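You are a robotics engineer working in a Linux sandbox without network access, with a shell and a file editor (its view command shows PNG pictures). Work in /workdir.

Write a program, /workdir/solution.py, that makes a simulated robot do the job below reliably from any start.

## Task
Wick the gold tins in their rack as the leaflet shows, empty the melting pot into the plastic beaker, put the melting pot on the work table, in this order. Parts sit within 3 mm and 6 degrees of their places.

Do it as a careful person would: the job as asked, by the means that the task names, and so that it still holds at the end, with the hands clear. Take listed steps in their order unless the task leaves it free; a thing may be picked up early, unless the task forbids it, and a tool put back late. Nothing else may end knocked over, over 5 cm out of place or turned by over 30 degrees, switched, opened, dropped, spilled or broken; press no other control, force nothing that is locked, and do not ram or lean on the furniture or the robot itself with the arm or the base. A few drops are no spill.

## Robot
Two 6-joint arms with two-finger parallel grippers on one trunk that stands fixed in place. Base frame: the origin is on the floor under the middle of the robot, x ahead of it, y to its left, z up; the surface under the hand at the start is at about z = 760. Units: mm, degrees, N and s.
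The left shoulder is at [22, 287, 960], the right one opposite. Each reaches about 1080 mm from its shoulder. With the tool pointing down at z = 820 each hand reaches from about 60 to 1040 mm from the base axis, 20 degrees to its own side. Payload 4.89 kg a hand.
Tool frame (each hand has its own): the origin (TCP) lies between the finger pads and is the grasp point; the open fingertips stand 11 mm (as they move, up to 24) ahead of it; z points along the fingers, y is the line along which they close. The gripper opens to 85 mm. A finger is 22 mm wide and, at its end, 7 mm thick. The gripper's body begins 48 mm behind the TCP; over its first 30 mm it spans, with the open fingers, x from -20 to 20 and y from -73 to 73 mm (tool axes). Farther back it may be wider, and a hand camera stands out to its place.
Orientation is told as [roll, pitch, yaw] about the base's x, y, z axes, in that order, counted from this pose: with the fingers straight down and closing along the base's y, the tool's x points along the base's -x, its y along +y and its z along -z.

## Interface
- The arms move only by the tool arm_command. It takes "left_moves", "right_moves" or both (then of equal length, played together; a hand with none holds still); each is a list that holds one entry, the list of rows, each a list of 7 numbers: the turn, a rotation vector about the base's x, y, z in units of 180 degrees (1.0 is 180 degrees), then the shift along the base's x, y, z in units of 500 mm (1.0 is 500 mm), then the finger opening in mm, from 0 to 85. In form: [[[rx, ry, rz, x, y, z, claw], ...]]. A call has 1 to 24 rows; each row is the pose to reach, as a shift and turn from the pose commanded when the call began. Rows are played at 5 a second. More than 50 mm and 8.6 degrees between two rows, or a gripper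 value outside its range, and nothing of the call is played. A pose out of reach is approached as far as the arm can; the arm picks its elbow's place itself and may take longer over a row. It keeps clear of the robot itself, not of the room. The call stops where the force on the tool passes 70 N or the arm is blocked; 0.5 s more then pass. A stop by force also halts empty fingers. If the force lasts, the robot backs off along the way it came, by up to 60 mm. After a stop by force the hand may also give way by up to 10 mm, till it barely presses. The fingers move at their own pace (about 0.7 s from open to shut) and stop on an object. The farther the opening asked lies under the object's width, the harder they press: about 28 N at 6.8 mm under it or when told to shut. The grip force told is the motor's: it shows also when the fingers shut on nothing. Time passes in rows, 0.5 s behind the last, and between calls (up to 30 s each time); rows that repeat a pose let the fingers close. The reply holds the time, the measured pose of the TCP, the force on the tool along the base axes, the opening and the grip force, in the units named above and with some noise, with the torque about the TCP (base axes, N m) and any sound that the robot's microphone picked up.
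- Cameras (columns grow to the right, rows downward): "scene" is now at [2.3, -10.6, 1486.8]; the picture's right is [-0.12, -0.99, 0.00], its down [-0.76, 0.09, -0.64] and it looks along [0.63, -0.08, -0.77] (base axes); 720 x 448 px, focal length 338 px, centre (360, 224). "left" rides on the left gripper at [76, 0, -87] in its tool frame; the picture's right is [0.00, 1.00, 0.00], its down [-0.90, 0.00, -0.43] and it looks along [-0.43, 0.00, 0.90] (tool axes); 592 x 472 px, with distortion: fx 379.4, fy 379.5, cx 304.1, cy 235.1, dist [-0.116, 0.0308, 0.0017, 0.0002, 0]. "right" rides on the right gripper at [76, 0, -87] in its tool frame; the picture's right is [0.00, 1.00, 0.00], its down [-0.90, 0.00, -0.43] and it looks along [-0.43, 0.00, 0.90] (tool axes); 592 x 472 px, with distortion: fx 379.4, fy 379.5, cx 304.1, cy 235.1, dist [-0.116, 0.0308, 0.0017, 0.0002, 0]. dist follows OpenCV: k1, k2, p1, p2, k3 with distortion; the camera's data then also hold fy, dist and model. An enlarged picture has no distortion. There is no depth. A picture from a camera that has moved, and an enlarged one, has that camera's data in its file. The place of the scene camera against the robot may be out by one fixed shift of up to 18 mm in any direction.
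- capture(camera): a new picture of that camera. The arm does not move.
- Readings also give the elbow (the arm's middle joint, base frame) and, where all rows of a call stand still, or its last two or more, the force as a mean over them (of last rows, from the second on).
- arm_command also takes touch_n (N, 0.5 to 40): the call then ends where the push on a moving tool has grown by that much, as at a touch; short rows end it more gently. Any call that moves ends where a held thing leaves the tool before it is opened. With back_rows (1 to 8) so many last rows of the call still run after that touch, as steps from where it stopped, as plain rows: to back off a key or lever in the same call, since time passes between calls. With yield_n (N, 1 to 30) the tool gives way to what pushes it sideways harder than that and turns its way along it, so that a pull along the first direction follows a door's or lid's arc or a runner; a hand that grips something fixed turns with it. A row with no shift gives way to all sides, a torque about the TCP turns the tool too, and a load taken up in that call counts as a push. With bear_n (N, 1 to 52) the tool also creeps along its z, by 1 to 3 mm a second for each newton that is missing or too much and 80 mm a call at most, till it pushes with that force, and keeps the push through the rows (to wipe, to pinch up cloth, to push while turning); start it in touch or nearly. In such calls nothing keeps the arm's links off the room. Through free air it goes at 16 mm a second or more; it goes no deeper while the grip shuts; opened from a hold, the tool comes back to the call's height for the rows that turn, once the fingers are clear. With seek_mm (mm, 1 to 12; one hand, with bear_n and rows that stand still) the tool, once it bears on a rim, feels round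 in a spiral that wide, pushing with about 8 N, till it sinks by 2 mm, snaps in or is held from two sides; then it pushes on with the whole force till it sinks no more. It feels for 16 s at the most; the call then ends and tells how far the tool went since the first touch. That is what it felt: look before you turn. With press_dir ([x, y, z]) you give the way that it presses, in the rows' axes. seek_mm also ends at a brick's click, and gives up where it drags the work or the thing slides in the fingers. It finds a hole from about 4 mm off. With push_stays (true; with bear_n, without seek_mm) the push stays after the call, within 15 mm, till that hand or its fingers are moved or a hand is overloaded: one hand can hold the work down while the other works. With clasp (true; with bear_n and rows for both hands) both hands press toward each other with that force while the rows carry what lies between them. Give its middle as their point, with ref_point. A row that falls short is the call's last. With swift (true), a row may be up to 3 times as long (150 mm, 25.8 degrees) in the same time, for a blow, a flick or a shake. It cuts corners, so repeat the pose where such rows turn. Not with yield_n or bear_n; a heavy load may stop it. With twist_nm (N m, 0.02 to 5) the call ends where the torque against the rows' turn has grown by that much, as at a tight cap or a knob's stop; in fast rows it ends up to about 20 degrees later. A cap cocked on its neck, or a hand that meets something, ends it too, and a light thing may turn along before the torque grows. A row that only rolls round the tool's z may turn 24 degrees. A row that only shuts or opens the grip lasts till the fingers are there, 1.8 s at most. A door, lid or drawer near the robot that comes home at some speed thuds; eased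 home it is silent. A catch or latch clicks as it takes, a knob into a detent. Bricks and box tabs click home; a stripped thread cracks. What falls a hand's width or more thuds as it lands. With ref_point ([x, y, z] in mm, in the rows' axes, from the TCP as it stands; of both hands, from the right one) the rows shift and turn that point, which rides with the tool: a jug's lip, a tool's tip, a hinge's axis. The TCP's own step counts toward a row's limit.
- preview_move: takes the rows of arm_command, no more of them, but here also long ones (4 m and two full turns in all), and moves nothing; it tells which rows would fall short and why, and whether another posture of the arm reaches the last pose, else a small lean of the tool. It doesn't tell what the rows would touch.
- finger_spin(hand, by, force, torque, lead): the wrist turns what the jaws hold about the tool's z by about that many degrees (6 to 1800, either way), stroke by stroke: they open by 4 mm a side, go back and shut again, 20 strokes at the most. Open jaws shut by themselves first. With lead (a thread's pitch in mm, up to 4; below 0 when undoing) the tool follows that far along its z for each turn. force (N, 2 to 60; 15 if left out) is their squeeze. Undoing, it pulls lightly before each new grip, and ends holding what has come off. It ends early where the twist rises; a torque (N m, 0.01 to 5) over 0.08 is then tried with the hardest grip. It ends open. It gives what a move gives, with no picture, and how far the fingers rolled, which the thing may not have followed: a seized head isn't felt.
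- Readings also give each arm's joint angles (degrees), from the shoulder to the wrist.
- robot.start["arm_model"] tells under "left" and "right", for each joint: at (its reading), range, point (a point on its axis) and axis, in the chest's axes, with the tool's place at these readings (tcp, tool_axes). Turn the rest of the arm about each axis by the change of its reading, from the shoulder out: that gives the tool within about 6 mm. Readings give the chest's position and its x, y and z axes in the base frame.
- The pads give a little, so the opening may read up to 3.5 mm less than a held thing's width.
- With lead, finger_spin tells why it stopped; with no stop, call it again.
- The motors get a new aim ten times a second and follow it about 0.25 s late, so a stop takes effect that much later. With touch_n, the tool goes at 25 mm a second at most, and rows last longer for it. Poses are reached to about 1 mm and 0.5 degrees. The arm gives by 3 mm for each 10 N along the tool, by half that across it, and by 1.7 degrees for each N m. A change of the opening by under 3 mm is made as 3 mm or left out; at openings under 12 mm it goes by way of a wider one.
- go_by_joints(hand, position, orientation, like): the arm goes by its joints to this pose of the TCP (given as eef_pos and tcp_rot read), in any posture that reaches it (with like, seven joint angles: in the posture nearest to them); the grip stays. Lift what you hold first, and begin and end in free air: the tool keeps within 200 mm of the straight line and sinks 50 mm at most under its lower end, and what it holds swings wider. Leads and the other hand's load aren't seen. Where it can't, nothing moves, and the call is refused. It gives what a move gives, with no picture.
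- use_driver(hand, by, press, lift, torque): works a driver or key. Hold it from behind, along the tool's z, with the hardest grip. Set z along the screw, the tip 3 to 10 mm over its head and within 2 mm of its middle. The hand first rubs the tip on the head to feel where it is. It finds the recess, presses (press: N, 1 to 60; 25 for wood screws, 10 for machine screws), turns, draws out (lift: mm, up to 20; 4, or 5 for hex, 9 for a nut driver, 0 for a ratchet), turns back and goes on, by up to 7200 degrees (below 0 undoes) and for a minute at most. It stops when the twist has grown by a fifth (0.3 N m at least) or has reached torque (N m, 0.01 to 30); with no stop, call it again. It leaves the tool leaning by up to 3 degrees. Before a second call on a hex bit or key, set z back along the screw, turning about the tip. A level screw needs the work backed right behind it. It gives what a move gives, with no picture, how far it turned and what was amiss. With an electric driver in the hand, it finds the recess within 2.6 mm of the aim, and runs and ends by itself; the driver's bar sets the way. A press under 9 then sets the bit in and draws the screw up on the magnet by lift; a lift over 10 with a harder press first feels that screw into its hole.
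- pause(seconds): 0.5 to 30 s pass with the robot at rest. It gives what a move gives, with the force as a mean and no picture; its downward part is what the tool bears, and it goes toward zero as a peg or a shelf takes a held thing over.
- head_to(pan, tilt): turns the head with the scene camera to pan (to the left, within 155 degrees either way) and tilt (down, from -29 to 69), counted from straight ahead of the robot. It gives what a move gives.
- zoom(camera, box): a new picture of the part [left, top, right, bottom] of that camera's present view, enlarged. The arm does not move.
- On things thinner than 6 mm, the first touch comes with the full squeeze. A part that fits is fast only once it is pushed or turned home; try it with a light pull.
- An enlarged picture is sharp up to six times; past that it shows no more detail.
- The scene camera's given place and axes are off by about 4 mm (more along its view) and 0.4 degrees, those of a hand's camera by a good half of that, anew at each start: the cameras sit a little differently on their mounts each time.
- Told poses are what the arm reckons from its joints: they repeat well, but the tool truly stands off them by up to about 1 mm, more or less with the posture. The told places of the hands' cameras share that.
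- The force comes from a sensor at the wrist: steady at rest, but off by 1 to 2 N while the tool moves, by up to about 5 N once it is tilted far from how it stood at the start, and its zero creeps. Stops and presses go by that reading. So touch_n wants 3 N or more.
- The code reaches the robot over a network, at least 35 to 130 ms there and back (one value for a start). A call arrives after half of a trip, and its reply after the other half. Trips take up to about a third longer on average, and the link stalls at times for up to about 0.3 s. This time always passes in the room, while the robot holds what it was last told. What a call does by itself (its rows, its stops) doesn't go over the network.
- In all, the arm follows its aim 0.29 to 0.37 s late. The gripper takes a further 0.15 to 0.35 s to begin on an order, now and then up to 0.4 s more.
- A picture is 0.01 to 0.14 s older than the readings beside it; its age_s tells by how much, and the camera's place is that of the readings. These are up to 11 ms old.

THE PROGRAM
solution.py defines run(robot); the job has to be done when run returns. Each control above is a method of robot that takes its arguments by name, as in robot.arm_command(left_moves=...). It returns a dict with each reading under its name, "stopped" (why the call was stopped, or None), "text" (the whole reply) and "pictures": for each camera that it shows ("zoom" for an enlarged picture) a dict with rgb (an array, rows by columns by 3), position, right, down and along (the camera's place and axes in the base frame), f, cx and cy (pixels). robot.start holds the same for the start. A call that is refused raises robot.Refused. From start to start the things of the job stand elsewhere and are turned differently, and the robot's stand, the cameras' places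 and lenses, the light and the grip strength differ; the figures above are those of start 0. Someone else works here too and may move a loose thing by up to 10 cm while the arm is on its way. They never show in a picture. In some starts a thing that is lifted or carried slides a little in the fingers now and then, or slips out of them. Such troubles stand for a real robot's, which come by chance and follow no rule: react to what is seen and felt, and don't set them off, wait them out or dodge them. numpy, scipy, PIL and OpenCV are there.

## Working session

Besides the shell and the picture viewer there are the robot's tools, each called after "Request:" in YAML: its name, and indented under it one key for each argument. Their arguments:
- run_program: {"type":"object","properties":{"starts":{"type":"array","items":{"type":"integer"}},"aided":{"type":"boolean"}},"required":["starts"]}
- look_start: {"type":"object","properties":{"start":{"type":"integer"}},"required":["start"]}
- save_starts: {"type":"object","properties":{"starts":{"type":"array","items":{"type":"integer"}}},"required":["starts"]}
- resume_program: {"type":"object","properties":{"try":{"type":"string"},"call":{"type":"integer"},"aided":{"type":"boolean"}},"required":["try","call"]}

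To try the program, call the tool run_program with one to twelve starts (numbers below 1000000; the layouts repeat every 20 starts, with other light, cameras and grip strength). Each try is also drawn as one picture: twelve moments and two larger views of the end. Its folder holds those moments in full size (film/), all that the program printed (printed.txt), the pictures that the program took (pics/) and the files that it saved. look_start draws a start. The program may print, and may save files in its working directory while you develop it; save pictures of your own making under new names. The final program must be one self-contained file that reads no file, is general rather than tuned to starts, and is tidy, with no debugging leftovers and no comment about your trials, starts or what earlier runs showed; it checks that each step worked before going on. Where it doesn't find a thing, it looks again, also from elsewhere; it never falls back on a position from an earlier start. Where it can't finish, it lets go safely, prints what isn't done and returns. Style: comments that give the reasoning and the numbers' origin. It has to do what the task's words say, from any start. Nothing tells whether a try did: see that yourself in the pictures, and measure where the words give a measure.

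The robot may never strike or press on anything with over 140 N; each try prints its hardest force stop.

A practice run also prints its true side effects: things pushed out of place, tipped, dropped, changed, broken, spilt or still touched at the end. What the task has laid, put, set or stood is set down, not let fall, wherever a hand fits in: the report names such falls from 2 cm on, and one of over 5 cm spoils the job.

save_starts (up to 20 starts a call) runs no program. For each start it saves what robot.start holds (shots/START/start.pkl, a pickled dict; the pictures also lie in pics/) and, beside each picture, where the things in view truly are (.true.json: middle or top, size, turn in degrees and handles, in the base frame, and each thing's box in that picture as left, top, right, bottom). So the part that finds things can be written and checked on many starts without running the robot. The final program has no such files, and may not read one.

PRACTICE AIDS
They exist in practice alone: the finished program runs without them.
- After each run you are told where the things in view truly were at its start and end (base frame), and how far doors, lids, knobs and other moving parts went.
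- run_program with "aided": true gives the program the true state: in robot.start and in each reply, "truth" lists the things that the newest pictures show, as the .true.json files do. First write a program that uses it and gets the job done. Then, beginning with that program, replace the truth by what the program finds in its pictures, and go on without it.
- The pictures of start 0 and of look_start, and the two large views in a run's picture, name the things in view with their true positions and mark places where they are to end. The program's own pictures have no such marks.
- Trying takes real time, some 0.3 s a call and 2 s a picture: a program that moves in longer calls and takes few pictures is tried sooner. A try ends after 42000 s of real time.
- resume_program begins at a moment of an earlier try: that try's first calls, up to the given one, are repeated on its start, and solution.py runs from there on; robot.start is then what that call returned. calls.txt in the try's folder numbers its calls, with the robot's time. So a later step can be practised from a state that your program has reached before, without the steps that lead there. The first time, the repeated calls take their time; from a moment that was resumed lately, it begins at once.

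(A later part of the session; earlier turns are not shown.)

```bash
cd /workdir && cat src/c_things.py src/d_room.py
```

```text
# ---------------------------------------------------------------- the things of the job
# Sizes in mm, measured in enlarged pictures; heights count from a thing's foot.

RACK_TOP, POCKET_FLOOR, PIN_SHOULDER, PIN_TOP = 20.0, 12.0, 36.0, 61.0
POCKETS = np.array([(x, y, POCKET_FLOOR) for y in (-31, 31) for x in (-31, 31)])
PINS = np.array([(x, y, 0.0) for y in (-31, 31) for x in (-72, 72)])
TIN_RADIUS, TIN_HEIGHT = 19.0, 19.0
WICK_HEIGHT, WICK_RADIUS, TAB_RADIUS = 40.0, 1.2, 7.5
BAR_HEIGHT, BAR_HOLES, RAIL_TOP = 8.0, (-72, -31, 31, 72), 15.0
BOARD_FLOOR = 4.0

RACK_EDGE = oblong(86, 58, RACK_TOP, 5)
RACK_OUTLINE = np.vstack([RACK_EDGE] + [ring(x, y, RACK_TOP, 20, 28) for x, y, _ in POCKETS])
FILLED_RACK_OUTLINE = np.vstack([RACK_EDGE] + [ring(x, y, PIN_SHOULDER, 6.5, 12) for x, y, _ in PINS])
TAB_OUTLINE = ring(0, 0, 1.2, 7.27, 40)
BAR_OUTLINE = np.vstack([oblong(82, 8, BAR_HEIGHT, 4)] + [ring(x, 0, BAR_HEIGHT, 3.6, 12) for x in BAR_HOLES])


def tint(view, red, blue):
    """1 where log(red / green) and log(green / blue) lie in these ranges."""
    hue = hues(view)
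    inside = (hue[..., 0] > red[0]) & (hue[..., 0] < red[1]) & (hue[..., 1] > blue[0]) & (hue[..., 1] < blue[1])
    return inside.astype(np.float32)


def brown(view):
    return tint(view, (0.24, 0.65), (0.45, 1.0))


def gold(view):
    return tint(view, (0.0, 0.75), (0.95, 9))


def teal(view):
    return tint(view, (-1.3, -0.3), (-0.3, 0.15))


def colour_map(views, grid, z, colour):
    """The share of the pictures that show this colour at each place of the raster."""
    total = seen = 0
    for view in views:
        pixels = grid.pixels(view, z)
        visible = sample(open_view(view), pixels)
        total, seen = total + visible * sample(colour(view), pixels), seen + visible
    return (total / np.maximum(seen, 0.5)).astype(np.float32)


def patch(grid, half_x, half_y, yaw):
    """A kernel that averages a map over an oblong."""
    xs, ys = (np.arange(-half, half + 0.1, grid.cell / 2) for half in (half_x, half_y))
    points = np.stack(np.meshgrid(xs, ys), -1).reshape(-1, 2) @ spin(yaw)[:2, :2].T
    return grid.stamp(points, np.full(len(points), 1 / len(points)))


def best_places(grid, scores, yaws, foot, gap, count):
    """The best places in a stack of score maps, one map for each yaw. Each place found rules out
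    those within gap mm along and across it."""
    best, found = scores.max(0), []
    for _ in range(count):
        at = np.unravel_index(np.argmax(best), best.shape)
        found.append(Thing(np.r_[grid.xy[at], foot], spin(yaws[int(np.argmax(scores[:, at[0], at[1]]))]), float(best[at])))
        best[np.linalg.norm((grid.xy - grid.xy[at]) @ found[-1].axes[:2, :2] / gap, axis=-1) < 1] = -np.inf
    return found


def spot_rack_edges(views, middle, half, table):
    """For a hand's camera, in which the wood's sheen can wash out its colour."""
    grid, yaws = Grid(middle, np.add(half, 100), 2.0), np.arange(0, 180, 2)
    return best_places(grid, outline_scores(views, grid, RACK_OUTLINE, table, yaws), yaws, table, 20, 2)


def spot_rack(views, middle, half, table):
    """For the scene camera, whose place is too uncertain for the edges alone."""
    grid, yaws = Grid(middle, np.add(half, 100), 3.0), np.arange(0, 180, 4)
    wood = colour_map(views, grid, table + RACK_TOP, brown)
    scores = np.array([2 * summed(wood, patch(grid, 84, 56, yaw)) - 2 * summed(wood, patch(grid, 106, 78, yaw)) for yaw in yaws])
    return best_places(grid, scores + outline_scores(views, grid, RACK_OUTLINE, table, yaws), yaws, table, 120, 2)


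def spot_bars(views, middle, half, foot):
    grid, yaws = Grid(middle, np.add(half, 90), 2.0), np.arange(0, 180, 3)
    paint = colour_map(views, grid, foot + BAR_HEIGHT, teal)
    # Teal along the bar and none beside it.
    scores = np.array([2 * summed(paint, patch(grid, 80, 7, yaw)) - 2.5 * summed(paint, patch(grid, 84, 24, yaw)) for yaw in yaws])
    return best_places(grid, scores, yaws, foot, (150, 14), 3)


def spot_tins(views, middle, half, foot):
    grid = Grid(middle, np.add(half, 30), 1.25)
    shine = colour_map(views, grid, foot + TIN_HEIGHT / 2, gold)
    shine = 1.5 * summed(shine, patch(grid, 15, 15, 0)) - summed(shine, patch(grid, 32, 32, 0))
    # Highlights eat into the gold, so the rim has to tell the exact place.
    rims = outline_scores(views, grid, ring(0, 0, TIN_HEIGHT, TIN_RADIUS, 90), foot, faint=0.03)
    return best_places(grid, np.clip(shine, 0, 0.5) * (1 + 2 * rims), [0], foot, 34, 6)


def rod_map(view, scale):
    """Per pixel, from 0 to 1: how much it looks like part of an upright wick, which differs from
    what lies on both its sides and stays the same along its length."""
    key = ("rods", round(scale, 1))
    if key not in view.cache:
        coarse = np.stack(np.meshgrid(*[np.linspace(0, n - 1, 24) for n in view.size]), -1).reshape(-1, 2)
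        points = view.eye + 300 * view.rays(coarse)
        along = cv2.resize(unit(view.project(points + UP) - view.project(points)).reshape(24, 24, 2), tuple(view.size.tolist()))
        across = along[..., ::-1] * [1, -1]
        pixels = np.stack(np.meshgrid(*[np.arange(n) for n in view.size]), -1)
        image = tones(view, 0.5 * scale)

        def change(way, mm):
            return np.sqrt(((sample(image, pixels + way * (mm * scale)) - image) ** 2).mean(-1))

        beside = np.minimum(change(across, 2.6), change(across, -2.6))
        lengthwise = (change(along, 2.6) + change(along, -2.6)) / 2
        view.cache[key] = (beside / (beside + lengthwise + 0.03)).astype(np.float32)
    return view.cache[key]


def spot_wicks(views, middle, half, foot):
    grid = Grid(middle, half, 1.0)
    total = seen = 0
    for view in views:
        rods = rod_map(view, pixels_per_mm(view, np.r_[grid.middle, foot + 20]))
        for z in np.arange(8, WICK_HEIGHT - 2, 4):
            pixels = grid.pixels(view, foot + z)
            visible = sample(open_view(view), pixels)
            total, seen = total + visible * (sample(rods, pixels) - 0.2), seen + visible / 8
    rods = total / 8 / np.maximum(seen, 0.75 * len(views))
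    tabs = outline_scores(views, grid, TAB_OUTLINE, foot)[0]
    return best_places(grid, (rods + 0.5 * cv2.dilate(tabs, np.ones((3, 3))))[None], [0], foot, 14, 8)


def facing(rows, eye):
    """For each row of a ring round the z axis: is it on the camera's side of the wall's two outlines?"""
    return ((eye[:2] - rows[:, :2]) * rows[:, :2]).sum(1) > 0


def flanks(eye, low, high, count):
    """The two outlines of a round wall; low and high are its (radius, z) at both ends."""
    towards, spread = heading(eye), np.degrees(np.arccos(min(high[0] / max(np.hypot(*eye[:2]), 1e-6), 1)))
    return np.vstack([stroke(*[spin(towards + side * spread) @ [radius, 0, z] for radius, z in (low, high)], count)
                      for side in (-1, 1)])


def tin_outline(eye):
    bead, base = ring(0, 0, TIN_HEIGHT - 0.45, TIN_RADIUS, 80, 0.55), ring(0, 0, 1, TIN_RADIUS, 80)
    return np.vstack([bead, base[facing(base, eye)], flanks(eye, (TIN_RADIUS, 2), (TIN_RADIUS, TIN_HEIGHT - 4), 5)])


def held_tin_outline(eye):
    """Only the near and far arcs: the jaws press the sides in, which would make the tin seem farther off."""
    rows = tin_outline(eye)
    return rows[np.abs(rows[:, :3] @ unit(np.cross(UP, eye))) < 11]


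def wick_outline(eye):
    tip = ring(0, 0, WICK_HEIGHT, 0.8, 16)
    return np.vstack([TAB_OUTLINE, tip[~facing(tip, eye)], stroke((0, 0, 8), (0, 0, WICK_HEIGHT - 1), 20, WICK_RADIUS)])


# The beaker and the pot are told by the middle of their rims; the pot's x points away from its handle.
BEAKER_HEIGHT, BEAKER_RADIUS = 90.0, 35.0
POT_DEPTH, POT_RADIUS, POT_LIP, HANDLE_END, HOT_PLATE = 60.0, 68.5, 62.0, 190.0, 72.0
BEAKER_OUTLINE = np.vstack([ring(0, 0, 0, BEAKER_RADIUS, 90, 0.8), ring(0, 0, 2 - BEAKER_HEIGHT, 30, 40, 0.6)])
POT_RIM = np.vstack([ring(0, 0, 0, radius, 120) for radius in (60.5, POT_RADIUS)])
POT_RIM = POT_RIM[np.abs(POT_RIM[:, 0]) > 32]  # the spouts at both sides aren't round
HANDLE = np.vstack([stroke((-a, side * wide, 0), (-b, side * narrow, 0), 16, 1.5)
                    for side in (-1, 1) for a, b, wide, narrow in ((75, 143, 15.4, 11), (143, 176, 11, 11))])
POT_OUTLINE = np.vstack([POT_RIM, HANDLE])


def spot_beaker(views, middle, half, table):
    """It may stand on the table, on a coaster 11 mm thick, or aslant on both."""
    grid, found = Grid(middle, np.add(half, 40), 1.2), []
    for rim in table + BEAKER_HEIGHT + np.array([0, 5, 11]):
        scores = outline_scores(views, grid, ring(0, 0, 0, BEAKER_RADIUS, 180), rim, faint=0.006)
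        found += best_places(grid, scores, [0], rim, 30, 3)
    return distinct(found, 30)


def fit_beaker(guess, views):
    leans = [np.eye(3)] + [turn(spin(way)[:, 0], 12) for way in range(0, 360, 60)]
    fits = [fit(BEAKER_OUTLINE, Thing(guess.pos, axes), views, (4, 4, 4, 6, 6, 0), (5, 2.5, 1.2), 0.015) for axes in leans]
    return max(fits, key=lambda beaker: beaker.support)


def spot_pot(views, middle, half, rim):
    grid, yaws = Grid(middle, np.add(half, 70), 2.0), np.arange(-90, 91, 1.5)
    bowls = best_places(grid, outline_scores(views, grid, POT_RIM, rim, (0, 90)), (0, 0), rim, 50, 3)
    found = []
    for bowl in bowls:
        near = Grid(bowl.pos, HANDLE_END + 10, 1.5)
        scores = outline_scores(views, near, POT_OUTLINE, rim, yaws)
        found += best_places(near, np.where(apart(near.xy, bowl.pos) < 8, scores, -1), yaws, rim, 50, 1)
    return distinct(found, 50)


def find_leaflet(views, table):
    """The leaflet's easel, from the points of its print, which lie on a plane that leans back by 30 degrees.

    It is told by the left end of its front foot, with x to its back.
    """
    points = crossings(views) - table * UP
    points = points[(points[:, 2] > 30) & (points[:, 2] < 275)]
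    best = np.zeros((0, 3)), 0
    for yaw in np.arange(-45, 45, 0.5):
        feet = points @ spin(yaw) - np.outer(points[:, 2], [np.tan(np.radians(30)), 0, 0])
        alike = np.abs(feet[:, :1] - feet[:, 0]) < 2.5
        if len(feet) and alike.sum(1).max() > len(best[0]):
            best = feet[alike[alike.sum(1).argmax()]], yaw
    feet, yaw = best
    if len(feet) < 60:
        return None
    # The print ends 15 mm inside the edge; the last few points may be strays.
    return Thing(spin(yaw) @ [np.median(feet[:, 0]), np.sort(feet[:, 1])[-4] + 18, table], spin(yaw))


def bare_cloth(views, grid, table):
    """For each place of the raster, how far it is to the nearest thing that isn't cloth.

    The cloth is smooth and white but for its green sprigs, so a warm colour or a sharp edge away from
    any green is something else. Most views have to agree, as the arm's shadow has edges too.
    """
    def disc(mm):
        return cv2.getStructuringElement(cv2.MORPH_ELLIPSE, (int(mm / grid.cell) | 1,) * 2)

    foreign = seen = sprigs = 0
    for view in views:
        pixels = grid.pixels(view, table)
        image = sample(tones(view, 0.5 * grid.cell * pixels_per_mm(view, np.r_[grid.middle, table])), pixels)
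        visible = cv2.erode(sample(open_view(view), pixels), disc(16)) > 0.99
        red, green, blue = cv2.split(cv2.morphologyEx(image, cv2.MORPH_CLOSE, disc(24)) - image)  # darker than around
        leaf = ((green > 0.15) & (red > green + 0.015) & (blue > green + 0.04)).astype(np.uint8)
        leaf = cv2.morphologyEx(leaf, cv2.MORPH_OPEN, np.ones((2, 2), np.uint8))
        edge = (np.hypot(*np.gradient(image.mean(-1), grid.cell)) > 0.012) & (cv2.dilate(leaf, disc(30)) == 0)
        warmth = cv2.blur(sample(hues(view), pixels)[..., 0], (3, 3))
        odd = edge | (warmth > 0.1) & (green < 0.15) | (warmth < -0.3)
        foreign, seen, sprigs = foreign + (odd & visible), seen + visible, sprigs + leaf * visible
    taken = cv2.blur(((foreign > 0.6 * seen) | (seen == 0)).astype(np.float32), (5, 5)) > 0.3
    room = cv2.distanceTransform(np.pad(~taken, 1).astype(np.uint8), cv2.DIST_L2, 5)[1:-1, 1:-1] * grid.cell
    return room * cv2.dilate((sprigs > 0).astype(np.uint8), disc(110))  # white without sprigs may be paper


def distinct(things, gap):
    """The best first, without those that lie within gap mm of a better one."""
    kept = []
    for thing in sorted(things, key=lambda thing: -thing.support):
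        if all(apart(thing.pos, other.pos) > gap for other in kept):
            kept.append(thing)
    return kept
# ---------------------------------------------------------------- keeping clear
# An obstacle is an array of balls (x, y, z, radius). Big or tippy things get a margin in their radius.

HAND_BOXES = [((-53, -39, -200), (39, 39, -80)), ((38, -17, -126), (102, 17, -80))]  # the gripper's base; the camera


def balls(thing, outlines, radius):
    points = thing.at(np.vstack(outlines)[:, :3])
    return np.c_[points, np.full(len(points), radius)]


def leaflet_balls(leaflet):
    """A tent 420 mm long: the board up to its top, 265 mm high, and the strut behind it."""
    return balls(leaflet, [stroke((foot, y, 0), (156, y, 268), 26) for foot in (0, 193) for y in np.arange(0, -421, -15)], 14)


def beaker_balls(beaker):
    return balls(beaker, [ring(0, 0, -z, BEAKER_RADIUS + 7 * (z == 0), 30) for z in range(0, 90, 10)], 10)


def pot_balls(pot, radius=10):
    """The bowl with its spouts, the handle, and the hook across from it."""
    return balls(pot, [ring(0, 0, -z, r, 48) for z, r in ((0, 73), (15, 60), (30, 56), (45, 52), (56, 42))]
                 + [HANDLE, ring(11 - HANDLE_END, 0, 0, 11, 8), stroke((70, 0, 0), (100, 0, -10), 4)], radius)


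def rack_balls(rack):
    pins = [balls(rack, [stroke(pin + low * UP, pin + high * UP, 6) for pin in PINS], radius)
            for low, high, radius in ((RACK_TOP, PIN_SHOULDER - 3, 6.5), (PIN_SHOULDER, PIN_TOP, 3))]
    return np.vstack(pins + [balls(rack, [oblong(86, 58, RACK_TOP - 7, 5)], 0)])


def clearance(arm, pos, angles, opening, obstacles, load=None, near=None):
    """The least gap (mm) between the obstacles and the hand, its load (a box in the tool's frame), the wrist
    and the forearm. Minus infinity where the arm can't take the pose."""
    joints = arm.solve(pos, angles, near)
    if joints is None:
        return -np.inf
    axes = tool_axes(*angles)
    gaps = [100.0]
    close = obstacles[np.linalg.norm(obstacles[:, :3] - pos, axis=1) < 300]
    if len(close):
        local = (close[:, :3] - pos) @ axes
        for low, high in finger_boxes(opening) + HAND_BOXES + ([] if load is None else [load]):
            gaps.append((np.linalg.norm(local - np.clip(local, low, high), axis=1) - close[:, 3]).min())
    # The links are tubes of 42 mm radius; the wrist's last two axes cross 242 mm behind the TCP.
    elbow, forearm, wrist = arm.links(joints)[3][3:6]
    cross = pos - 242 * axes[:, 2]
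    tubes = [(elbow, forearm), (forearm - 0.2 * (wrist - forearm), wrist), (wrist - 0.15 * (cross - wrist), cross),
             (cross - 20 * axes[:, 2], cross + 60 * axes[:, 2])]
    for start, end in tubes if len(obstacles) else []:
        share = np.clip((obstacles[:, :3] - start) @ (end - start) / ((end - start) ** 2).sum(), 0, 1)
        gaps.append((np.linalg.norm(obstacles[:, :3] - start - np.outer(share, end - start), axis=1) - obstacles[:, 3]).min() - 42)
    return float(min(gaps))


def route(arm, pos, angles, obstacles, load=None):
    """The stops of a clear way to a pose: straight if it can be, else over a higher level, turning on
    the way, first or last. None if there is no such way."""
    start, begin = arm.aim_pos, arm.angles
    pos, angles = np.array(pos, float), np.array(angles, float)
    opening = max(arm.opening, arm.claw)

    def gap(at, turned):
        return clearance(arm, at, turned, opening, obstacles, load)

    def clear(stops):
        for (a, from_angles), (b, to_angles) in zip([(start, begin)] + stops, stops):
            count = int(np.linalg.norm(b - a) / 20 + np.abs(to_angles - from_angles).sum() / 10) + 2
            if any(gap(a + t * (b - a), from_angles + t * (to_angles - from_angles)) < wanted
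                   for t in np.linspace(0, 1, count)[1:]):
                return False
        return True

    wanted = max(min(8.0, gap(start, begin) - 1, gap(pos, angles) - 1), -8.0)
    ways = [[(pos, angles)], [(start, angles), (pos, angles)], [(pos, begin), (pos, angles)]]
    for level in max(start[2], pos[2]) + np.array([0, 40, 100, 200]):
        above_start, above_end = np.r_[start[:2], level], np.r_[pos[:2], level]
        ways += [[(above_start, begin)] + middle + [(above_end, angles), (pos, angles)]
                 for middle in ([], [(above_start, angles)], [(above_end, begin)])]
    return next(filter(clear, ways), None)
```

```bash
cd /workdir && cat src/e_job.py src/f_wicking.py
```

```text
# ---------------------------------------------------------------- what is where

class Kind:
    """How a kind of part is seen, held and seated."""

    def __init__(self, name, outline, half_size, spot, least_score, levels, wide, shut, grip_height, seats, slack):
        self.name, self.outline, self.spot, self.least_score = name, outline, spot, least_score
        self.half_size = np.array(half_size, float)
        self.is_round = half_size[0] == half_size[1]
        self.levels = levels  # the heights that it may stand at: (beside the rack, on the rack)
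        self.wide, self.shut = wide, shut  # the openings to come down with and to hold with
        self.grip_height = grip_height  # of the fingertips over the part's foot
        self.seats, self.slack = [tuple(seat) for seat in seats], slack

    def corners(self, thing):
        return thing.at((np.array(list(itertools.product((-1, 1), (-1, 1), (0, 2))))) * self.half_size)

    def balls(self, thing):
        if self is WICK:
            return balls(thing, [stroke((0, 0, 0), (0, 0, WICK_HEIGHT), 10)], 4)
        top = 2 * self.half_size[2]
        return balls(thing, [ring(0, 0, top, TIN_RADIUS, 30) if self.is_round else oblong(*self.half_size[:2], top, 4)], 0)


# A tin is foil: the jaws are asked for just 2 mm under its width. They take its upper 9 mm, as it sinks
# 8 mm into the rack. A wick is taken by its top, so the fingers stay over the tin and hide little of the tab.
# A wick has 2.4 mm of play in the bar's hole, and gets half of that as its slack.
TIN = Kind("tin", tin_outline, (TIN_RADIUS, TIN_RADIUS, TIN_HEIGHT / 2), spot_tins, 0.7,
           ((BOARD_FLOOR,), (POCKET_FLOOR, RACK_TOP)), 52, 35, 10, POCKETS, 2.5)
WICK = Kind("wick", wick_outline, (TAB_RADIUS, TAB_RADIUS, WICK_HEIGHT / 2), spot_wicks, 0.4,
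            ((1.0,), (POCKET_FLOOR + 1, RACK_TOP)), 18, 0, 27, POCKETS + UP, 1.2)
BAR = Kind("bar", BAR_OUTLINE, (82, 8, BAR_HEIGHT / 2), spot_bars, 0.7,
           ((RAIL_TOP, 0.0), (PIN_SHOULDER,)), 30, 12, 0.5, [(0, y, PIN_SHOULDER) for y in (-31, 31)], 2.5)

TABLE = 760.0  # the task's figure; each arm's own reckoning comes with its camera's calibration


class Bench:
    """What is known of the table, how to find out more, and how to move over it."""

    def __init__(self, robot):
        self.robot = robot
        self.left, self.right = Arm(robot, "left"), Arm(robot, "right")
        self.table = {self.left: TABLE, self.right: TABLE}
        self.rack = self.beaker = self.pot = self.leaflet = None
        self.loose = {TIN: [], WICK: [], BAR: []}  # parts that wait
        self.placed = {TIN: {}, WICK: {}, BAR: {}}  # by seat, in the rack's frame
        self.store = {}  # where each kind of part was found

    # ------------------------------------------------------------ moving

    def obstacles(self, *without):
        found = [np.zeros((0, 4))]
        for thing, shape in ((self.leaflet, leaflet_balls), (self.beaker, beaker_balls), (self.pot, pot_balls), (self.rack, rack_balls)):
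            if thing is not None and thing not in without:
                found.append(shape(thing))
        for kind in self.loose:
            found += [kind.balls(thing) for thing in self.loose[kind] if thing not in without]
            found += [kind.balls(thing.carried_by(self.rack.pos, self.rack.axes)) for thing in self.placed[kind].values()]
        return np.vstack(found)

    def travel(self, arm, pos, angles, load=None, without=(), **pace):
        """Goes by a clear way; load is a box in the tool's frame."""
        stops = route(arm, pos, angles, self.obstacles(*without), load)
        if stops is None:
            raise Trouble(f"the {arm.name} arm has no clear way")
        for stop, turned in stops:
            if np.linalg.norm(stop - arm.aim_pos) + np.abs(turned - arm.angles).sum() > 0.01:
                stopped = arm.move(stop, turned, **pace)
                if stopped:
                    raise Trouble(f"the {arm.name} arm didn't get through: {stopped}")

    def park(self, arm):
        """High up at its own side, out of the scene camera's view of the table and of the other arm's way."""
        arm.claw = 85.0
        side = 1 if arm is self.left else -1
        self.travel(arm, (480, 440 * side, TABLE + 420), (180, 50, 0) if arm.flipped else (0, 0, 0))

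    def views_of(self, arm, target, stands, margin=None):
        """Pictures of a place from stands (distance, yaw, slant); those that the arm can't take are left out."""
        views = []
        for stand in stands:
            pos, angles = arm.camera_at(target, *stand)
            if clearance(arm, pos, angles, arm.claw, self.obstacles()) > 8:
                with contextlib.suppress(Trouble):
                    self.travel(arm, pos, angles)
                    views.append(arm.look() if margin is None else arm.look(target, margin))
        return views

    # ------------------------------------------------------------ finding things

    def overview(self):
        """Rough places from the scene camera, with the head turned further to each side if need be."""
        pan, tilt = self.robot.start["head pan, tilt"]
        for arm in (self.left, self.right):
            self.park(arm)
        for shift in (0, 25, -25):
            if shift:
                self.robot.head_to(pan=pan + shift, tilt=tilt)
            views = [View(self.robot.capture(camera="scene")["pictures"]["scene"])]
            middle, half = (550, 0), (300, 520)  # what the hands can reach of the table
            rack = spot_rack(views, middle, half, TABLE)[0]
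            if self.rack is None and rack.support > 0.72:
                self.rack = rack
            for kind in (TIN, BAR):
                things = kind.spot(views, middle, half, TABLE + kind.levels[0][0])[:len(kind.seats)]
                places = [thing.pos for thing in things if thing.support > kind.least_score]
                if places and kind not in self.store:
                    self.store[kind] = np.mean(places, 0)
            if self.rack is not None and len(self.store) == 2:
                self.store[WICK] = self.store[BAR] - [30, 0, 0]  # the wicks stand round the bars' board
                return spot_pot(views, (720, 250), 280, TABLE + HOT_PLATE + POT_DEPTH)[0]
        raise Trouble("the rack, the tins and the bars aren't all in sight")

    def calibrated(self, arm, views):
        result = calibrate(views, TABLE)
        if result is None:
            raise Trouble(f"the {arm.name} camera sees too little of the cloth to measure with")
        arm.camera_error, self.table[arm] = result
        return [view.corrected(arm.camera_error) for view in views]

    def survey_left(self):
        """The left hand's camera measures itself, the tins, the pot and the beaker, all from well above them."""
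        pot = self.overview()
        arm, tins = self.left, self.store[TIN]
        between = (tins + pot.pos) / 2 * [1, 1, 0] + [20, -30, TABLE + 60]
        back = self.views_of(arm, between + [0, 100, 0], [(420, 0, 15)])
        back += self.views_of(arm, between, [(400, 40, 38), (420, 0, 25), (400, -40, 38)])
        views = self.calibrated(arm, back + self.views_of(arm, tins, [(340, -60, 30), (300, 0, 20), (330, 70, 15)]))
        self.note(arm, TIN, views[len(back):], tins, 160)
        self.find_pot(views[:len(back)], between)
        self.find_beaker(arm, views[:len(back)], between, 0)

    def survey_right(self):
        """The right hand's camera measures the leaflet first, from above its top, as the wrist works close to it."""
        arm, board = self.right, self.store[WICK] * [1, 1, 0] + TABLE * UP
        views = []
        for shift in ((60, -230, 130), (60, -330, 160), (160, -200, 160)):
            for along, stand in ((-50, (400, -30, 30)), (0, (400, -50, 45)), (60, (400, -75, 40))):
                views += self.views_of(arm, board + shift + [along, 0, 0], [stand])
            self.leaflet = find_leaflet(views, TABLE)
            if self.leaflet is not None:
                break
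        else:
            raise Trouble("the leaflet isn't in sight, so the right arm can't keep clear of it")
        far = len(views)
        views = self.calibrated(arm, views + self.views_of(arm, board, [(330, -130, 35), (330, -90, 42), (330, -45, 42), (300, 0, 25)]))
        self.leaflet = find_leaflet(views[:far], self.table[arm]) or self.leaflet
        for kind in (BAR, WICK):
            self.note(arm, kind, views[far:], board, 160)

    def find_pot(self, views, middle):
        arm, rim = self.left, self.table[self.left] + HOT_PLATE + POT_DEPTH
        for shift in ((0, 0, 0), (100, 150, 0), (100, -100, 0), None):
            for guess in spot_pot(views, middle, 300, rim)[:2] if views else []:
                pot = fit(POT_OUTLINE, guess, views, (4, 4, 3, 0, 0, 3))
                if guess.support > 0.55 and pot.support > 0.4:
                    self.pot = pot
                    return
            if shift is not None:
                views = self.views_of(arm, np.r_[middle[:2], rim] + shift, [(330, 25, 25), (330, -25, 25)])
        raise Trouble("the melting pot isn't in sight")

    def find_beaker(self, arm, views, middle, yaw):
        """The clear beaker shows only by its faint rim, so each likely place is looked at closely, towards
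        about this yaw. Returns the last picture, from where the hand still is."""
        table = self.table[arm]
        for shift in ((0, 0, 0), (0, 120, 0), (0, -120, 0), None):
            guesses = spot_beaker(views, middle, 280, table) if views else []
            for guess in [g for g in guesses if g.support > 0.35 and apart(g.pos, self.pot.pos) > 95][:2]:
                close = self.views_of(arm, guess.pos - 30 * UP, [(300, yaw - 35, 30), (330, yaw + 35, 40)], 75)
                beaker = fit_beaker(guess, close) if close else None
                if beaker is not None and beaker.support > 0.42:
                    self.beaker = beaker
                    return close[-1]
            if shift is not None:
                stands = [(380, yaw + 35, 35), (360, yaw, 25), (380, yaw - 35, 35)]
                views = self.views_of(arm, np.r_[middle[:2], table + 60] + shift, stands)
        raise Trouble("the beaker isn't in sight")

    def measure_rack(self, arm, view):
        """Measures the rack anew, as it is loose. False if the picture doesn't show it well enough."""
        outline = FILLED_RACK_OUTLINE if len(self.placed[TIN]) > 1 else RACK_OUTLINE
        rack = fit(outline, self.rack, [view], (4, 4, 2, 0, 0, 4), (3, 1.5, 0.8))
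        if rack.support < 0.6:
            for guess in spot_rack_edges([view], self.rack.pos, 110, self.table[arm]):
                guess.axes = spin(self.rack.yaw + wrap(guess.yaw - self.rack.yaw, 180))
                rack = max(rack, fit(outline, guess, [view], (5, 5, 2, 0, 0, 5), (5, 2.5, 1.2, 0.8)), key=lambda r: r.support)
        if rack.support > 0.45:
            self.rack = rack
        return rack.support > 0.45

    def on_rack(self, pos):
        return bool((np.abs((pos - self.rack.pos) @ self.rack.axes)[:2] < (88, 60)).all())

    def sort(self, kind, thing):
        """Books a part as placed if it sits on a seat, else as waiting."""
        local = thing.seen_from(self.rack.pos, self.rack.axes)
        for seat in kind.seats:
            in_line = kind.is_round or abs(wrap(local.yaw, 180)) < 3
            if apart(local.pos, seat) < kind.slack and abs(local.pos[2] - seat[2]) < 2.5 and local.tilt < 4 and in_line:
                self.placed[kind][seat] = local
                return
        self.loose[kind].append(thing)

    def note(self, arm, kind, views, middle, half):
        """Renews what is known of the parts of a kind within half mm of a place."""
        found = []
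        for on_rack, levels in enumerate(kind.levels):
            for level in levels if views else ():
                for guess in kind.spot(views, middle, half, self.table[arm] + level):
                    if guess.support > kind.least_score and self.on_rack(guess.pos) == on_rack:
                        thing = fit(kind.outline, guess, views, (3, 3, 3, 0, 0, 0 if kind.is_round else 3))
                        found.append(Thing(thing.pos, thing.axes, guess.support))
        known = [self.rack.at(place) for place in list(self.placed[kind]) + list(PINS)]
        self.loose[kind] = [thing for thing in self.loose[kind] if np.abs(thing.pos - middle)[:2].max() > half - 10]
        for thing in distinct(found, 12):
            if all(apart(thing.pos, place) > 12 for place in known + [other.pos for other in self.loose[kind]]):
                self.sort(kind, thing)

    def search(self, arm, kind, middle):
        arm.claw = 85.0
        middle = np.r_[middle[:2], self.table[arm]]
        views = self.views_of(arm, middle, [(330, yaw, slant) for yaw, slant in ((-100, 38), (-50, 38), (0, 25), (60, 20))])
        self.note(arm, kind, views, middle, 150)
# ---------------------------------------------------------------- wicking the tins

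HOVER = 70.0  # the hand camera's axis meets the tool's this far ahead of the TCP


class Placer:
    """One arm bringing the parts of one kind to their seats."""

    def __init__(self, bench, arm, kind):
        self.bench, self.arm, self.kind = bench, arm, kind
        self.held = None  # the part in the hand, in the tool's frame

    def fill(self):
        bench, kind = self.bench, self.kind
        for attempt in range(len(kind.seats) + 10):
            if len(bench.placed[kind]) == len(kind.seats):
                return
            if not bench.loose[kind]:
                bench.search(self.arm, kind, bench.store[kind])
                continue
            thing = min(bench.loose[kind], key=lambda thing: apart(thing.pos, bench.rack.pos))
            # The far seats first, so that nothing is carried over a placed part; but a part on the rack stays near.
            free = sorted((seat for seat in kind.seats if seat not in bench.placed[kind]),
                          key=lambda seat: apart(bench.rack.at(seat), thing.pos))
            seat = free[0 if bench.on_rack(thing.pos) else -1]
            try:
                self.fetch(thing)
                self.put(seat)
                self.inspect(seat)
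            except Lost as lost:
                print("  lost", lost, self.arm.pos)
                self.held = None
                bench.search(self.arm, kind, self.arm.pos)
        raise Trouble(f"only {len(bench.placed[kind])} of the {len(kind.seats)} {kind.name}s are in place")

    # ------------------------------------------------------------ taking a part

    def grasp_pose(self, thing, angles):
        axes = tool_axes(*angles)
        tips = thing.pos + UP * (self.kind.grip_height + 11 * abs(axes[2, 0]))  # a leaning fingertip has a lower corner
        return tips - fingertip(self.kind.shut) * axes[:, 2]

    def plan_grasp(self, thing):
        """The yaw and lean with the most room, upright and near the present yaw if that has enough."""
        arm, kind = self.arm, self.kind
        yaws = np.arange(-195, 196, 15) if kind.is_round else thing.yaw + np.arange(-360, 361, 180)
        obstacles, best = self.bench.obstacles(thing), (-np.inf, None, 0)
        for lean in (0, 12, -12, 24, -24):
            for yaw in sorted(yaws, key=lambda yaw: abs(yaw - arm.angles[0])):
                angles, cost = (yaw, lean, 0), 0.2 * abs(lean) + 0.01 * abs(yaw - arm.angles[0])
                if 10 - cost > best[0]:
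                    pos = self.grasp_pose(thing, angles)
                    gap = min(clearance(arm, pos + shift, angles, kind.wide, obstacles)
                              for shift in (0, -HOVER * tool_axes(*angles)[:, 2], HOVER * UP))
                    best = max(best, (min(gap, 10) - cost, angles, gap), key=lambda plan: plan[0])
        if best[2] < 0.5:
            raise Trouble(f"there is no room to grip a {kind.name}")
        return best[1]

    def fetch(self, thing):
        bench, arm, kind = self.bench, self.arm, self.kind
        angles = self.plan_grasp(thing)
        arm.claw = kind.wide
        bench.travel(arm, self.grasp_pose(thing, angles) - HOVER * tool_axes(*angles)[:, 2], angles)
        bench.loose[kind].remove(thing)
        # One picture tells the depth less well than the several that found the part.
        seen = fit(kind.outline, thing, [arm.look(kind.corners(thing), 10)], (3, 3, 0, 0, 0, 0 if kind.is_round else 3))
        if seen.support < 0.6:
            raise Lost(f"a {kind.name} has been moved")
        if not kind.is_round:
            angles = (angles[0] + wrap(seen.yaw - thing.yaw, 180), angles[1], 0)
        pos = self.grasp_pose(seen, angles)
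        arm.move(pos - 30 * tool_axes(*angles)[:, 2], angles, step=20.0)
        if not arm.move(pos, step=4.0, touch_n=4.0):
            arm.grip(kind.shut)
            self.held = seen.seen_from(arm.pos, arm.axes)
            self.held.pos[1] = 0  # the pads have centred it
        arm.move(pos + HOVER * UP, step=20.0)
        print("  grip", arm.opening, arm.squeeze, np.round(angles))
        if self.held is None or arm.opening < kind.shut + 1:
            raise Lost(f"the fingers missed a {kind.name}")

    def measure_held(self):
        """Measures the part in the hand anew, as it may have slid."""
        arm, kind = self.arm, self.kind
        view = arm.look(kind.corners(self.held.carried_by(arm.pos, arm.axes)), 14).in_hand()
        # A wick shows little but its tab, which tells neither depth nor tilt.
        leeway = {TIN: (3, 1, 3, 1, 5, 0), WICK: (3, 1, 0, 0, 0, 0), BAR: (3, 1, 3, 1, 5, 2)}[kind]
        outline = held_tin_outline if kind is TIN else kind.outline
        best = fit(outline, self.held, [view], leeway)
        if best.support < 0.7:
            for along, down, pitch in itertools.product((-10, -5, 0, 5, 10), (0, 6), (0,) if kind is WICK else (-15, 0, 15)):
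                guess = Thing(self.held.pos + [along, 0, down], turn([0, 1, 0], pitch) @ self.held.axes)
                best = max(best, fit(outline, guess, [view], leeway), key=lambda thing: thing.support)
        if arm.opening < kind.shut + 1:
            raise Lost(f"a {kind.name} has slipped out")
        if best.support < 0.45:
            raise Trouble(f"the {kind.name} in the hand can't be made out")
        self.held = best

    # ------------------------------------------------------------ seating it

    def pose_for(self, foot, yaw):
        """The tool's pose, near this yaw, that has the held part upright with its foot at a place."""
        axes = spin(yaw - tool_angles(self.held.axes.T, 0)[0]) @ self.held.axes.T
        if not self.kind.is_round:
            axes = spin(wrap(self.bench.rack.yaw - heading(axes @ self.held.axes[:, 0]), 180)) @ axes
        return foot - axes @ self.held.pos, tool_angles(axes, yaw)

    def foot(self):
        return self.arm.pos + self.arm.axes @ self.held.pos

    def plan_put(self, seat):
        """The yaw with the most room at the seat, near the present one if that has enough."""
        arm, obstacles, plans = self.arm, self.bench.obstacles(), []
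        for yaw in np.arange(-195, 196, 15):
            poses = [self.pose_for(self.bench.rack.at(seat) + lift * UP, yaw) for lift in (0, HOVER)]
            gap = min(clearance(arm, *pose, self.kind.wide, obstacles) for pose in poses)
            plans.append((min(gap, 10) - 0.01 * abs(poses[0][1][0] - arm.angles[0]), poses[0][1][0]))
        return max(plans)[1]

    def put(self, seat):
        bench, arm, kind = self.bench, self.arm, self.kind
        for attempt in range(6):
            yaw, corners = self.plan_put(seat), kind.corners(self.held)
            # Over the pins; higher where the rack has to be looked for.
            above = bench.rack.at(seat) + (PIN_TOP + 14 - seat[2]) * UP
            bench.travel(arm, *self.pose_for(above, yaw), (corners.min(0), corners.max(0)))
            if not bench.measure_rack(arm, arm.look()):
                bench.travel(arm, *self.pose_for(above + 150 * UP, yaw), (corners.min(0), corners.max(0)))
                bench.measure_rack(arm, arm.look())
                continue
            self.measure_held()
            place = bench.rack.at(seat)
            if apart(self.foot(), place) > 12:
                continue
            # From this height over its seat on, the part has to be in line.
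            entry = {TIN: RACK_TOP - POCKET_FLOOR, WICK: 6.0, BAR: PIN_TOP - PIN_SHOULDER}[kind]
            arm.move(*self.pose_for(place + (entry + 14) * UP, yaw), step=20.0)
            arm.sink(self.held.pos, place, entry + np.array([11, 8.5, 6, 4, 2.5]))
            before = self.foot() - place
            # The wick's depth in the hand is the least sure, and only the tin's floor can stop it.
            doubt = 8.0 if kind is WICK else 3.0
            arm.move(arm.aim_pos + place - doubt * UP - self.foot(), step=1.5, touch_n=3.0)
            print("  put", kind.name, before.round(1), (self.foot() - place).round(1), arm.force, arm.opening, arm.squeeze, arm.angles.round(1))
            if self.foot()[2] < place[2] + doubt:
                arm.grip(kind.wide - 6 * (kind is not WICK))
                self.held = None
                arm.move(arm.pos + HOVER * UP, step=20.0)
                return
            arm.move(arm.pos + (above[2] - self.foot()[2]) * UP, step=10.0)
        raise Trouble(f"a {kind.name} won't go into its place")

    def inspect(self, seat):
        """Sees how the part sits; if badly, it is booked as waiting and so gets taken again."""
        bench, arm, kind = self.bench, self.arm, self.kind
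        bench.measure_rack(arm, arm.look())
        guess = Thing(bench.rack.at(seat), bench.rack.axes)
        leeway = {TIN: (3, 3, 3, 4, 4, 0), WICK: (4, 4, 0, 0, 0, 0), BAR: (3, 3, 3, 0, 3, 2)}[kind]
        seen = fit(kind.outline, guess, [arm.look(kind.corners(guess), 10)], leeway, (5, 2.5, 1.2, 0.8))
        if seen.support < 0.55:
            raise Lost(f"a {kind.name} isn't where it was put")
        bench.sort(kind, seen)
```

```bash
cd /workdir && cat src/g_pouring.py dev/log.py dev/util.py dev/rep.sh build.sh
```

```text
# ---------------------------------------------------------------- emptying the pot

# The handle is two wires, between which the pot can swing in the fingers. Gripped near the bowl with the tool
# leaning this much, the handle's end comes up against the gripper's body, which stops the swing.
HANDLE_GRIP, HANDLE_LEAN, PAD_MIDDLE = 107.0, 63.0, 4.5
FULL_ROLL = 88.0  # the bowl's wall is level at about 75 degrees; past 90 the handle would swing free
CARRY_LEVEL = 195.0  # of the pot's rim over the table: its bottom then clears the beaker by 30 mm


class Pourer:
    """The left hand handles the pot, while the right hand's camera keeps an eye on the beaker."""

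    def __init__(self, bench):
        self.bench, self.arm = bench, bench.left
        self.held = None  # the pot in the tool's frame
        self.spots = []  # bare places for the pot, with the room round each
        self.watched = None  # how well the beaker shows from where the right hand is

    def look_round(self):
        """Finds room for the pot, and the beaker anew, before the pot is in the hand."""
        bench, arm = self.bench, self.arm
        middle = np.r_[(bench.rack.pos + bench.store[BAR])[:2] / 2 + [120, 0], bench.table[arm]]
        views = []
        for shift in ((0, 0, 0), (0, 150, 0), (60, 300, 0)):
            views += bench.views_of(arm, middle + shift, [(380, -50, 22), (400, -10, 12), (380, 25, 22)])
            grid = Grid(middle + [0, 100, 0], (220, 320), 1.5)
            room = bare_cloth(views, grid, bench.table[arm]) if views else np.zeros(grid.xy.shape[:2])
            # The pot stands on a base of 45 mm radius.
            self.spots = [spot for spot in best_places(grid, room[None], [0], bench.table[arm], 15, 12) if spot.support > 54]
            if self.spots:
                break
        else:
            raise Trouble("there is no bare place on the table for the pot")
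        print("  spots", [(s.pos[:2].round(), round(s.support)) for s in self.spots[:4]])
        bench.park(arm)
        self.watch_beaker()

    def watch_beaker(self):
        bench, arm = self.bench, self.bench.right
        middle = bench.beaker.pos - 30 * UP
        view = bench.find_beaker(arm, bench.views_of(arm, middle, [(360, 10, 30), (360, 60, 35)]), middle, 40)
        self.watched = fit(BEAKER_OUTLINE, bench.beaker, [view], (2, 2, 0, 0, 0, 0), (2.5, 1.2), 0.015).support

    def beaker_stays(self):
        beaker = self.bench.beaker
        view = self.bench.right.look(beaker.pos - 30 * UP, 75)
        seen = fit(BEAKER_OUTLINE, beaker, [view], (2, 2, 0, 0, 0, 0), (2.5, 1.2), 0.015)
        return seen.support > 0.65 * self.watched and apart(seen.pos, beaker.pos) < 3

    def grasp_pose(self, pot):
        angles = (pot.yaw + 180, HANDLE_LEAN, 0)
        return pot.at([-HANDLE_GRIP, 0, -0.5]) - PAD_MIDDLE * tool_axes(*angles)[:, 2], angles

    def take(self):
        bench, arm = self.bench, self.arm
        arm.flip(arm.pos, (180, 50, 0))
        for attempt in range(4):
            arm.claw = 55.0
            pos, angles = self.grasp_pose(bench.pot)
            bench.travel(arm, pos + HOVER * UP, angles)
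            pot = fit(POT_OUTLINE, bench.pot, [arm.look()], (3, 3, 1, 0, 0, 2))
            if pot.support > 0.5:
                pos, angles = self.grasp_pose(pot)
                bench.pot = pot
                arm.move(pos + 25 * UP, angles, step=20.0)
                if not arm.move(pos, step=4.0, touch_n=3.0):
                    arm.grip(0)
                    print("  pot grip", arm.opening, arm.squeeze, arm.pos - pos)
                    if 28 < arm.opening < 40:  # across both wires
                        self.held = pot.seen_from(arm.pos, arm.axes)
                        arm.move(pos + 12 * UP, step=2.0)
                        arm.move(pos + (bench.table[arm] + CARRY_LEVEL - pot.pos[2]) * UP, step=6.0)
                        return self.measure_held()
                    arm.grip(55)
                arm.move(pos + HOVER * UP, step=10.0)
            bench.find_pot([], bench.pot.pos)
        raise Trouble("the melting pot can't be gripped")

    def measure_held(self):
        """The pot sags in the fingers by a few degrees, and may slide."""
        view = self.arm.look().in_hand()
        fits = [fit(POT_RIM, Thing(self.held.pos + shift * self.held.axes[:, 2], self.held.axes), [view], (4, 1, 6, 1, 5, 0), (5, 2.5, 1.2))
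                for shift in (0, -7, -14, 7)]
        best = max(fits, key=lambda pot: pot.support)
        print("  pot held", best.pos.round(1), tool_angles(best.axes.T, 180).round(1), best.support, self.arm.opening)
        if best.support < 0.4:
            raise Trouble("the melting pot in the hand can't be made out")
        self.held = best

    def pose_for(self, point, place, yaw, roll=0.0):
        """The tool's pose that has this point of the pot at a place, with the handle level, pointing
        away from the yaw, and the pot rolled about it to the right."""
        angles = (yaw + 180, tool_angles(self.held.axes.T, 180)[1], -roll)
        return place - tool_axes(*angles) @ self.held.at(point), angles

    def carry(self, pos, angles):
        """Slowly, so that the wax doesn't slop."""
        self.bench.travel(self.arm, pos, angles, without=[self.bench.pot], step=12.0, turn_step=2.5)

    def pour_pose(self, yaw, roll):
        """The lip stays 10 mm short of the beaker's middle, as the stream arches, and sinks as the bowl's
        bottom swings clear of the beaker."""
        side = np.copysign(1, roll)
        lip = self.bench.beaker.pos + spin(yaw) @ [0, 10 * side, np.interp(abs(roll), [0, 40, 60, 80], [80, 45, 28, 22])]
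        return self.pose_for([0, -POT_LIP * side, 0], lip, yaw, roll)

    def plan_pour(self):
        """The yaw and the side with the most room; rather to the right, where the right camera sees past the pot."""
        obstacles, plans = self.bench.obstacles(self.bench.pot, self.bench.beaker), []
        for side, yaw in itertools.product((1, -1), np.arange(-50, 31, 10)):
            gap = min(clearance(self.arm, *self.pour_pose(yaw, side * roll), 40, obstacles) for roll in (1, 30, 60, FULL_ROLL))
            plans.append((min(gap, 25) + 8 * side - 0.1 * abs(yaw - self.bench.pot.yaw), gap, yaw, side))
        print("  pour plan", max(plans))
        if max(plans)[1] < 5:
            raise Trouble("there is no room to pour")
        return max(plans)[2:]

    def roll(self, yaw, side, first, last, step):
        rolls = np.linspace(first, last, int(abs(last - first) / step) + 2)[1:]
        stopped = self.arm.follow([self.pour_pose(yaw, side * roll) for roll in rolls])
        if stopped:
            raise Trouble(f"the pour was stopped: {stopped}")

    def empty(self):
        bench, arm = self.bench, self.arm
        home = arm.aim_pos, arm.angles
        for attempt in range(4):
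            yaw, side = self.plan_pour()
            pos, angles = self.pour_pose(yaw, side * 0.1)
            self.carry(np.r_[pos[:2], home[0][2]], angles)
            self.measure_held()
            arm.move(*self.pour_pose(yaw, side * 0.1), step=6.0, turn_step=2.0)
            if self.beaker_stays():
                self.roll(yaw, side, 0.1, 20, 2.0)  # no wax runs yet
                if self.beaker_stays():
                    break
                self.roll(yaw, side, 20, 0.1, 2.0)
            arm.move(np.r_[arm.aim_pos[:2], home[0][2]], step=6.0)
            self.carry(*home)
            self.watch_beaker()
        else:
            raise Trouble("the beaker doesn't stay in its place")
        self.roll(yaw, side, 20, FULL_ROLL, 0.7)
        arm.weigh()
        bench.robot.pause(seconds=4)
        arm.look(); bench.right.look()
        self.roll(yaw, side, FULL_ROLL, 0.1, 3.0)
        arm.move(np.r_[arm.aim_pos[:2], home[0][2]], step=10.0)
        self.measure_held()

    def set_down(self):
        bench, arm = self.bench, self.arm
        bench.park(bench.right)
        obstacles, plans = bench.obstacles(bench.pot), []
        for spot, yaw in itertools.product(self.spots, np.arange(-80, 61, 10)):
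            bowl = np.min(apart(obstacles, spot.pos) - obstacles[:, 3]) - POT_RADIUS
            if bowl > 0:
                poses = [self.pose_for([0, 0, -POT_DEPTH], spot.pos + lift * UP, yaw) for lift in (0, CARRY_LEVEL - POT_DEPTH)]
                gap = min(clearance(arm, *pose, 55, obstacles) for pose in poses)
                plans.append((min(gap, 20) + min(spot.support, 72) - 0.05 * abs(yaw), gap, yaw, spot))
        plans = [plan for plan in plans if plan[1] > 4]
        if not plans:
            raise Trouble("there is no room to set the pot down")
        _, gap, yaw, spot = max(plans, key=lambda plan: plan[0])
        print("  set plan", gap, yaw, spot.pos, spot.support)
        self.carry(*self.pose_for([0, 0, 0], spot.pos + CARRY_LEVEL * UP, yaw))
        self.measure_held()
        self.lower(spot.pos, yaw)
        view = arm.look()
        pot = fit(POT_OUTLINE, Thing(spot.pos + POT_DEPTH * UP, spin(yaw)), [view], (5, 5, 3, 3, 3, 3), (5, 2.5, 1.2))
        bench.pot = pot
        if pot.support < 0.4 or pot.tilt > 4:
            raise Trouble("the melting pot doesn't stand flat on the table")
        bench.park(arm)

    def lower(self, place, yaw):
        """Lowers the pot until what is under it bears its weight (2.5 N when empty), lets go and rises."""
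        arm = self.arm
        arm.move(*self.pose_for([0, 0, -POT_DEPTH], place + 12 * UP, yaw), step=10.0, touch_n=8.0)
        hanging = arm.weigh()
        for depth in (0, 3, 6, 9, 12):
            touched = arm.move(*self.pose_for([0, 0, -POT_DEPTH], place - depth * UP, yaw), step=1.5, touch_n=3.0)
            w = arm.weigh()
            print("  lower", depth, touched, w - hanging, arm.pos)
            if touched or w > hanging + 1.2:
                break
        arm.grip(55)
        self.held = None
        arm.move(arm.pos + HOVER * UP, step=8.0)


def run(robot):
    bench = Bench(robot)
    bench.survey_left()
    Placer(bench, bench.left, TIN).fill()
    bench.park(bench.left)
    bench.survey_right()
    Placer(bench, bench.right, WICK).fill()
    Placer(bench, bench.right, BAR).fill()
    bench.park(bench.right)
    pourer = Pourer(bench)
    pourer.look_round()
    pourer.take()
    pourer.empty()
    pourer.set_down()


# ---- dev logging
import pickle as _pk, sys as _sys, traceback as _tb
np.set_printoptions(suppress=True); _LOG=[]; _run=run; _fit=fit; _out=open('dev.txt','w')
def _p(*a): print(*a,file=_out,flush=True)
print0=print
def _vd(v): return {k:x for k,x in v.__dict__.items() if k!='cache'}
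_T=[0]
def fit(outline,guess,views,*a,**k):
    r=_fit(outline,guess,views,*a,**k); who=_sys._getframe(1).f_code.co_name
    name=outline.__name__ if callable(outline) else next((n for n,x in globals().items() if x is outline),'?')
    _LOG.append((who,name,[_vd(v) for v in views],guess.__dict__.copy(),r.__dict__.copy()))
    if who not in('<listcomp>','fit_beaker'): _p(len(_LOG)-1,'t%.0f'%_T[0],who,name,r.pos.round(2),'d',(r.pos-guess.pos).round(2),'rot',np.degrees(Rotation.from_matrix(r.axes@guess.axes.T).as_rotvec()).round(1),'s%.2f'%r.support)
    return r
class _P:
    def __init__(s,r): s.r=r; s.n=0
    def __getattr__(s,n):
        f=getattr(s.r,n)
        if n in('start','Refused'): return f
        def g(**k):
            r=f(**k); s.n+=1; _T[0]=r.get('time',_T[0])
            if r.get('stopped') and 'as much as was asked' not in r['stopped']: _p('   call',s.n,'t%.0f'%_T[0],'STOP',r['stopped'][:200])
            snd=[l for l in r.get('text','').split('\n') if 'sound' in l.lower() or 'hear' in l.lower()]
            if snd: _p('   call',s.n,snd)
            return r
        return g
def run(robot):
    global print
    P=_P(robot)
    def print(*a,**k):
        if 'file' in k: return print0(*a,**k)
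        _p('   call',P.n,*a)
        if not str(a[0]).startswith(' '): print0(*a)
    try: _run(P)
    except Exception: _p(_tb.format_exc()); print0(_tb.format_exc()[-100:])
    _pk.dump(_LOG,open('fits.pkl','wb'))
import pickle,glob,numpy as np,cv2,sol
from sol import *
from mont import mont
np.set_printoptions(precision=2,suppress=True,linewidth=170)
def mkview(d):
    v=View.__new__(View); v.__dict__.update(d); v.cache={}; return v
def loadlog(f):
    log,T=pickle.load(open(f,'rb'))
    return {k:[mkview(d) for d in v] for k,v in log.items()},T
def tr(T,n): return [t for k,t in T.items() if k[0]==n]
def show(ims,cols,scale=1,labels=None): mont(ims,cols,'/workdir/pics/m.png',scale,labels)
def dots(v,P,im=None,col=(255,0,255),r=12):
    im=v.rgb.copy() if im is None else im
    for u in v.project(np.reshape(P,(-1,3))): cv2.circle(im,tuple(np.clip(u*16,-1e5,1e5).round().astype(int).tolist()),r,col,-1,cv2.LINE_AA,4)
    return im
def data():
    return {s:({k:[mkview(d) for d in v] for k,v in l.items()},T) for s,(l,T) in pickle.load(open('/workdir/dev/data.pkl','rb')).items()}
def over(v,th,outline,im=None,r=12,col=(255,0,255)):
    rows=outline((v.eye-th.pos)@th.axes) if callable(outline) else outline
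    return dots(v,th.at(rows[:,:3]),im,col,r)
def crop(v,im,P,m,size=300):
    u=v.project(P); h=m*pixels_per_mm(v,P); M=np.array([[size/2/h,0,size/2-u[0]*size/2/h],[0,size/2/h,size/2-u[1]*size/2/h]])
    return cv2.warpAffine(im,M,(size,size),flags=cv2.INTER_CUBIC)
def resid(v,th,outline,reach=1.0,faint=.03):
    rows=outline((v.eye-th.pos)@th.axes) if callable(outline) else outline
    P=th.at(rows[:,:3]); e,a,vis,f=edges_near(v,P,rows[:,3:6]@th.axes.T,rows[:,6],reach,faint)
    r=((e-v.project(P))*a).sum(1)/pixels_per_mm(v,th.pos); r[~f]=np.nan; return rows,r
def fits(run):
    out=[]
    for who,name,vs,g,r in pickle.load(open(glob.glob(f'/workdir/runs/{run}/fits.pkl')[0],'rb')):
        G,R=Thing.__new__(Thing),Thing.__new__(Thing); G.__dict__=g; R.__dict__=r
        out.append((who,getattr(sol,name,None),[mkview(v) for v in vs],G,R))
    return out
def showfits(run,idx,cols=3,scale=1,r=14,mask=False,gain=1):
    F=fits(run); ims=[]
    for i in idx:
        who,o,vs,g,t=F[i]
        for v in vs[:2]:
            im=np.clip(v.rgb*float(gain),0,255).astype(np.uint8)
            if mask: im[cv2.Canny((open_view(v)*255).astype(np.uint8),50,100)>0]=(0,255,0)
            ims.append(over(v,t,o,im,r=r))
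    show(ims,cols,scale)
#!/bin/bash
# rep.sh RUN pattern [n]
for d in /workdir/runs/$1*; do echo "== $(basename $d)"; grep -E "$2" $d/dev.txt | cut -c1-${4:-170} | sed -E 's/ +/ /g; s/\[ /[/g' | head -${3:-60}; done
#!/bin/bash
cd /workdir; python3 - "$@" <<'P'
import glob,sys
s='\n\n'.join(open(f).read() for f in sorted(glob.glob('src/*.py')))
open('dev/sol.py','w').write(s)
open('solution.py','w').write(s+''.join(open(f).read() for f in sys.argv[1:]))
P
```

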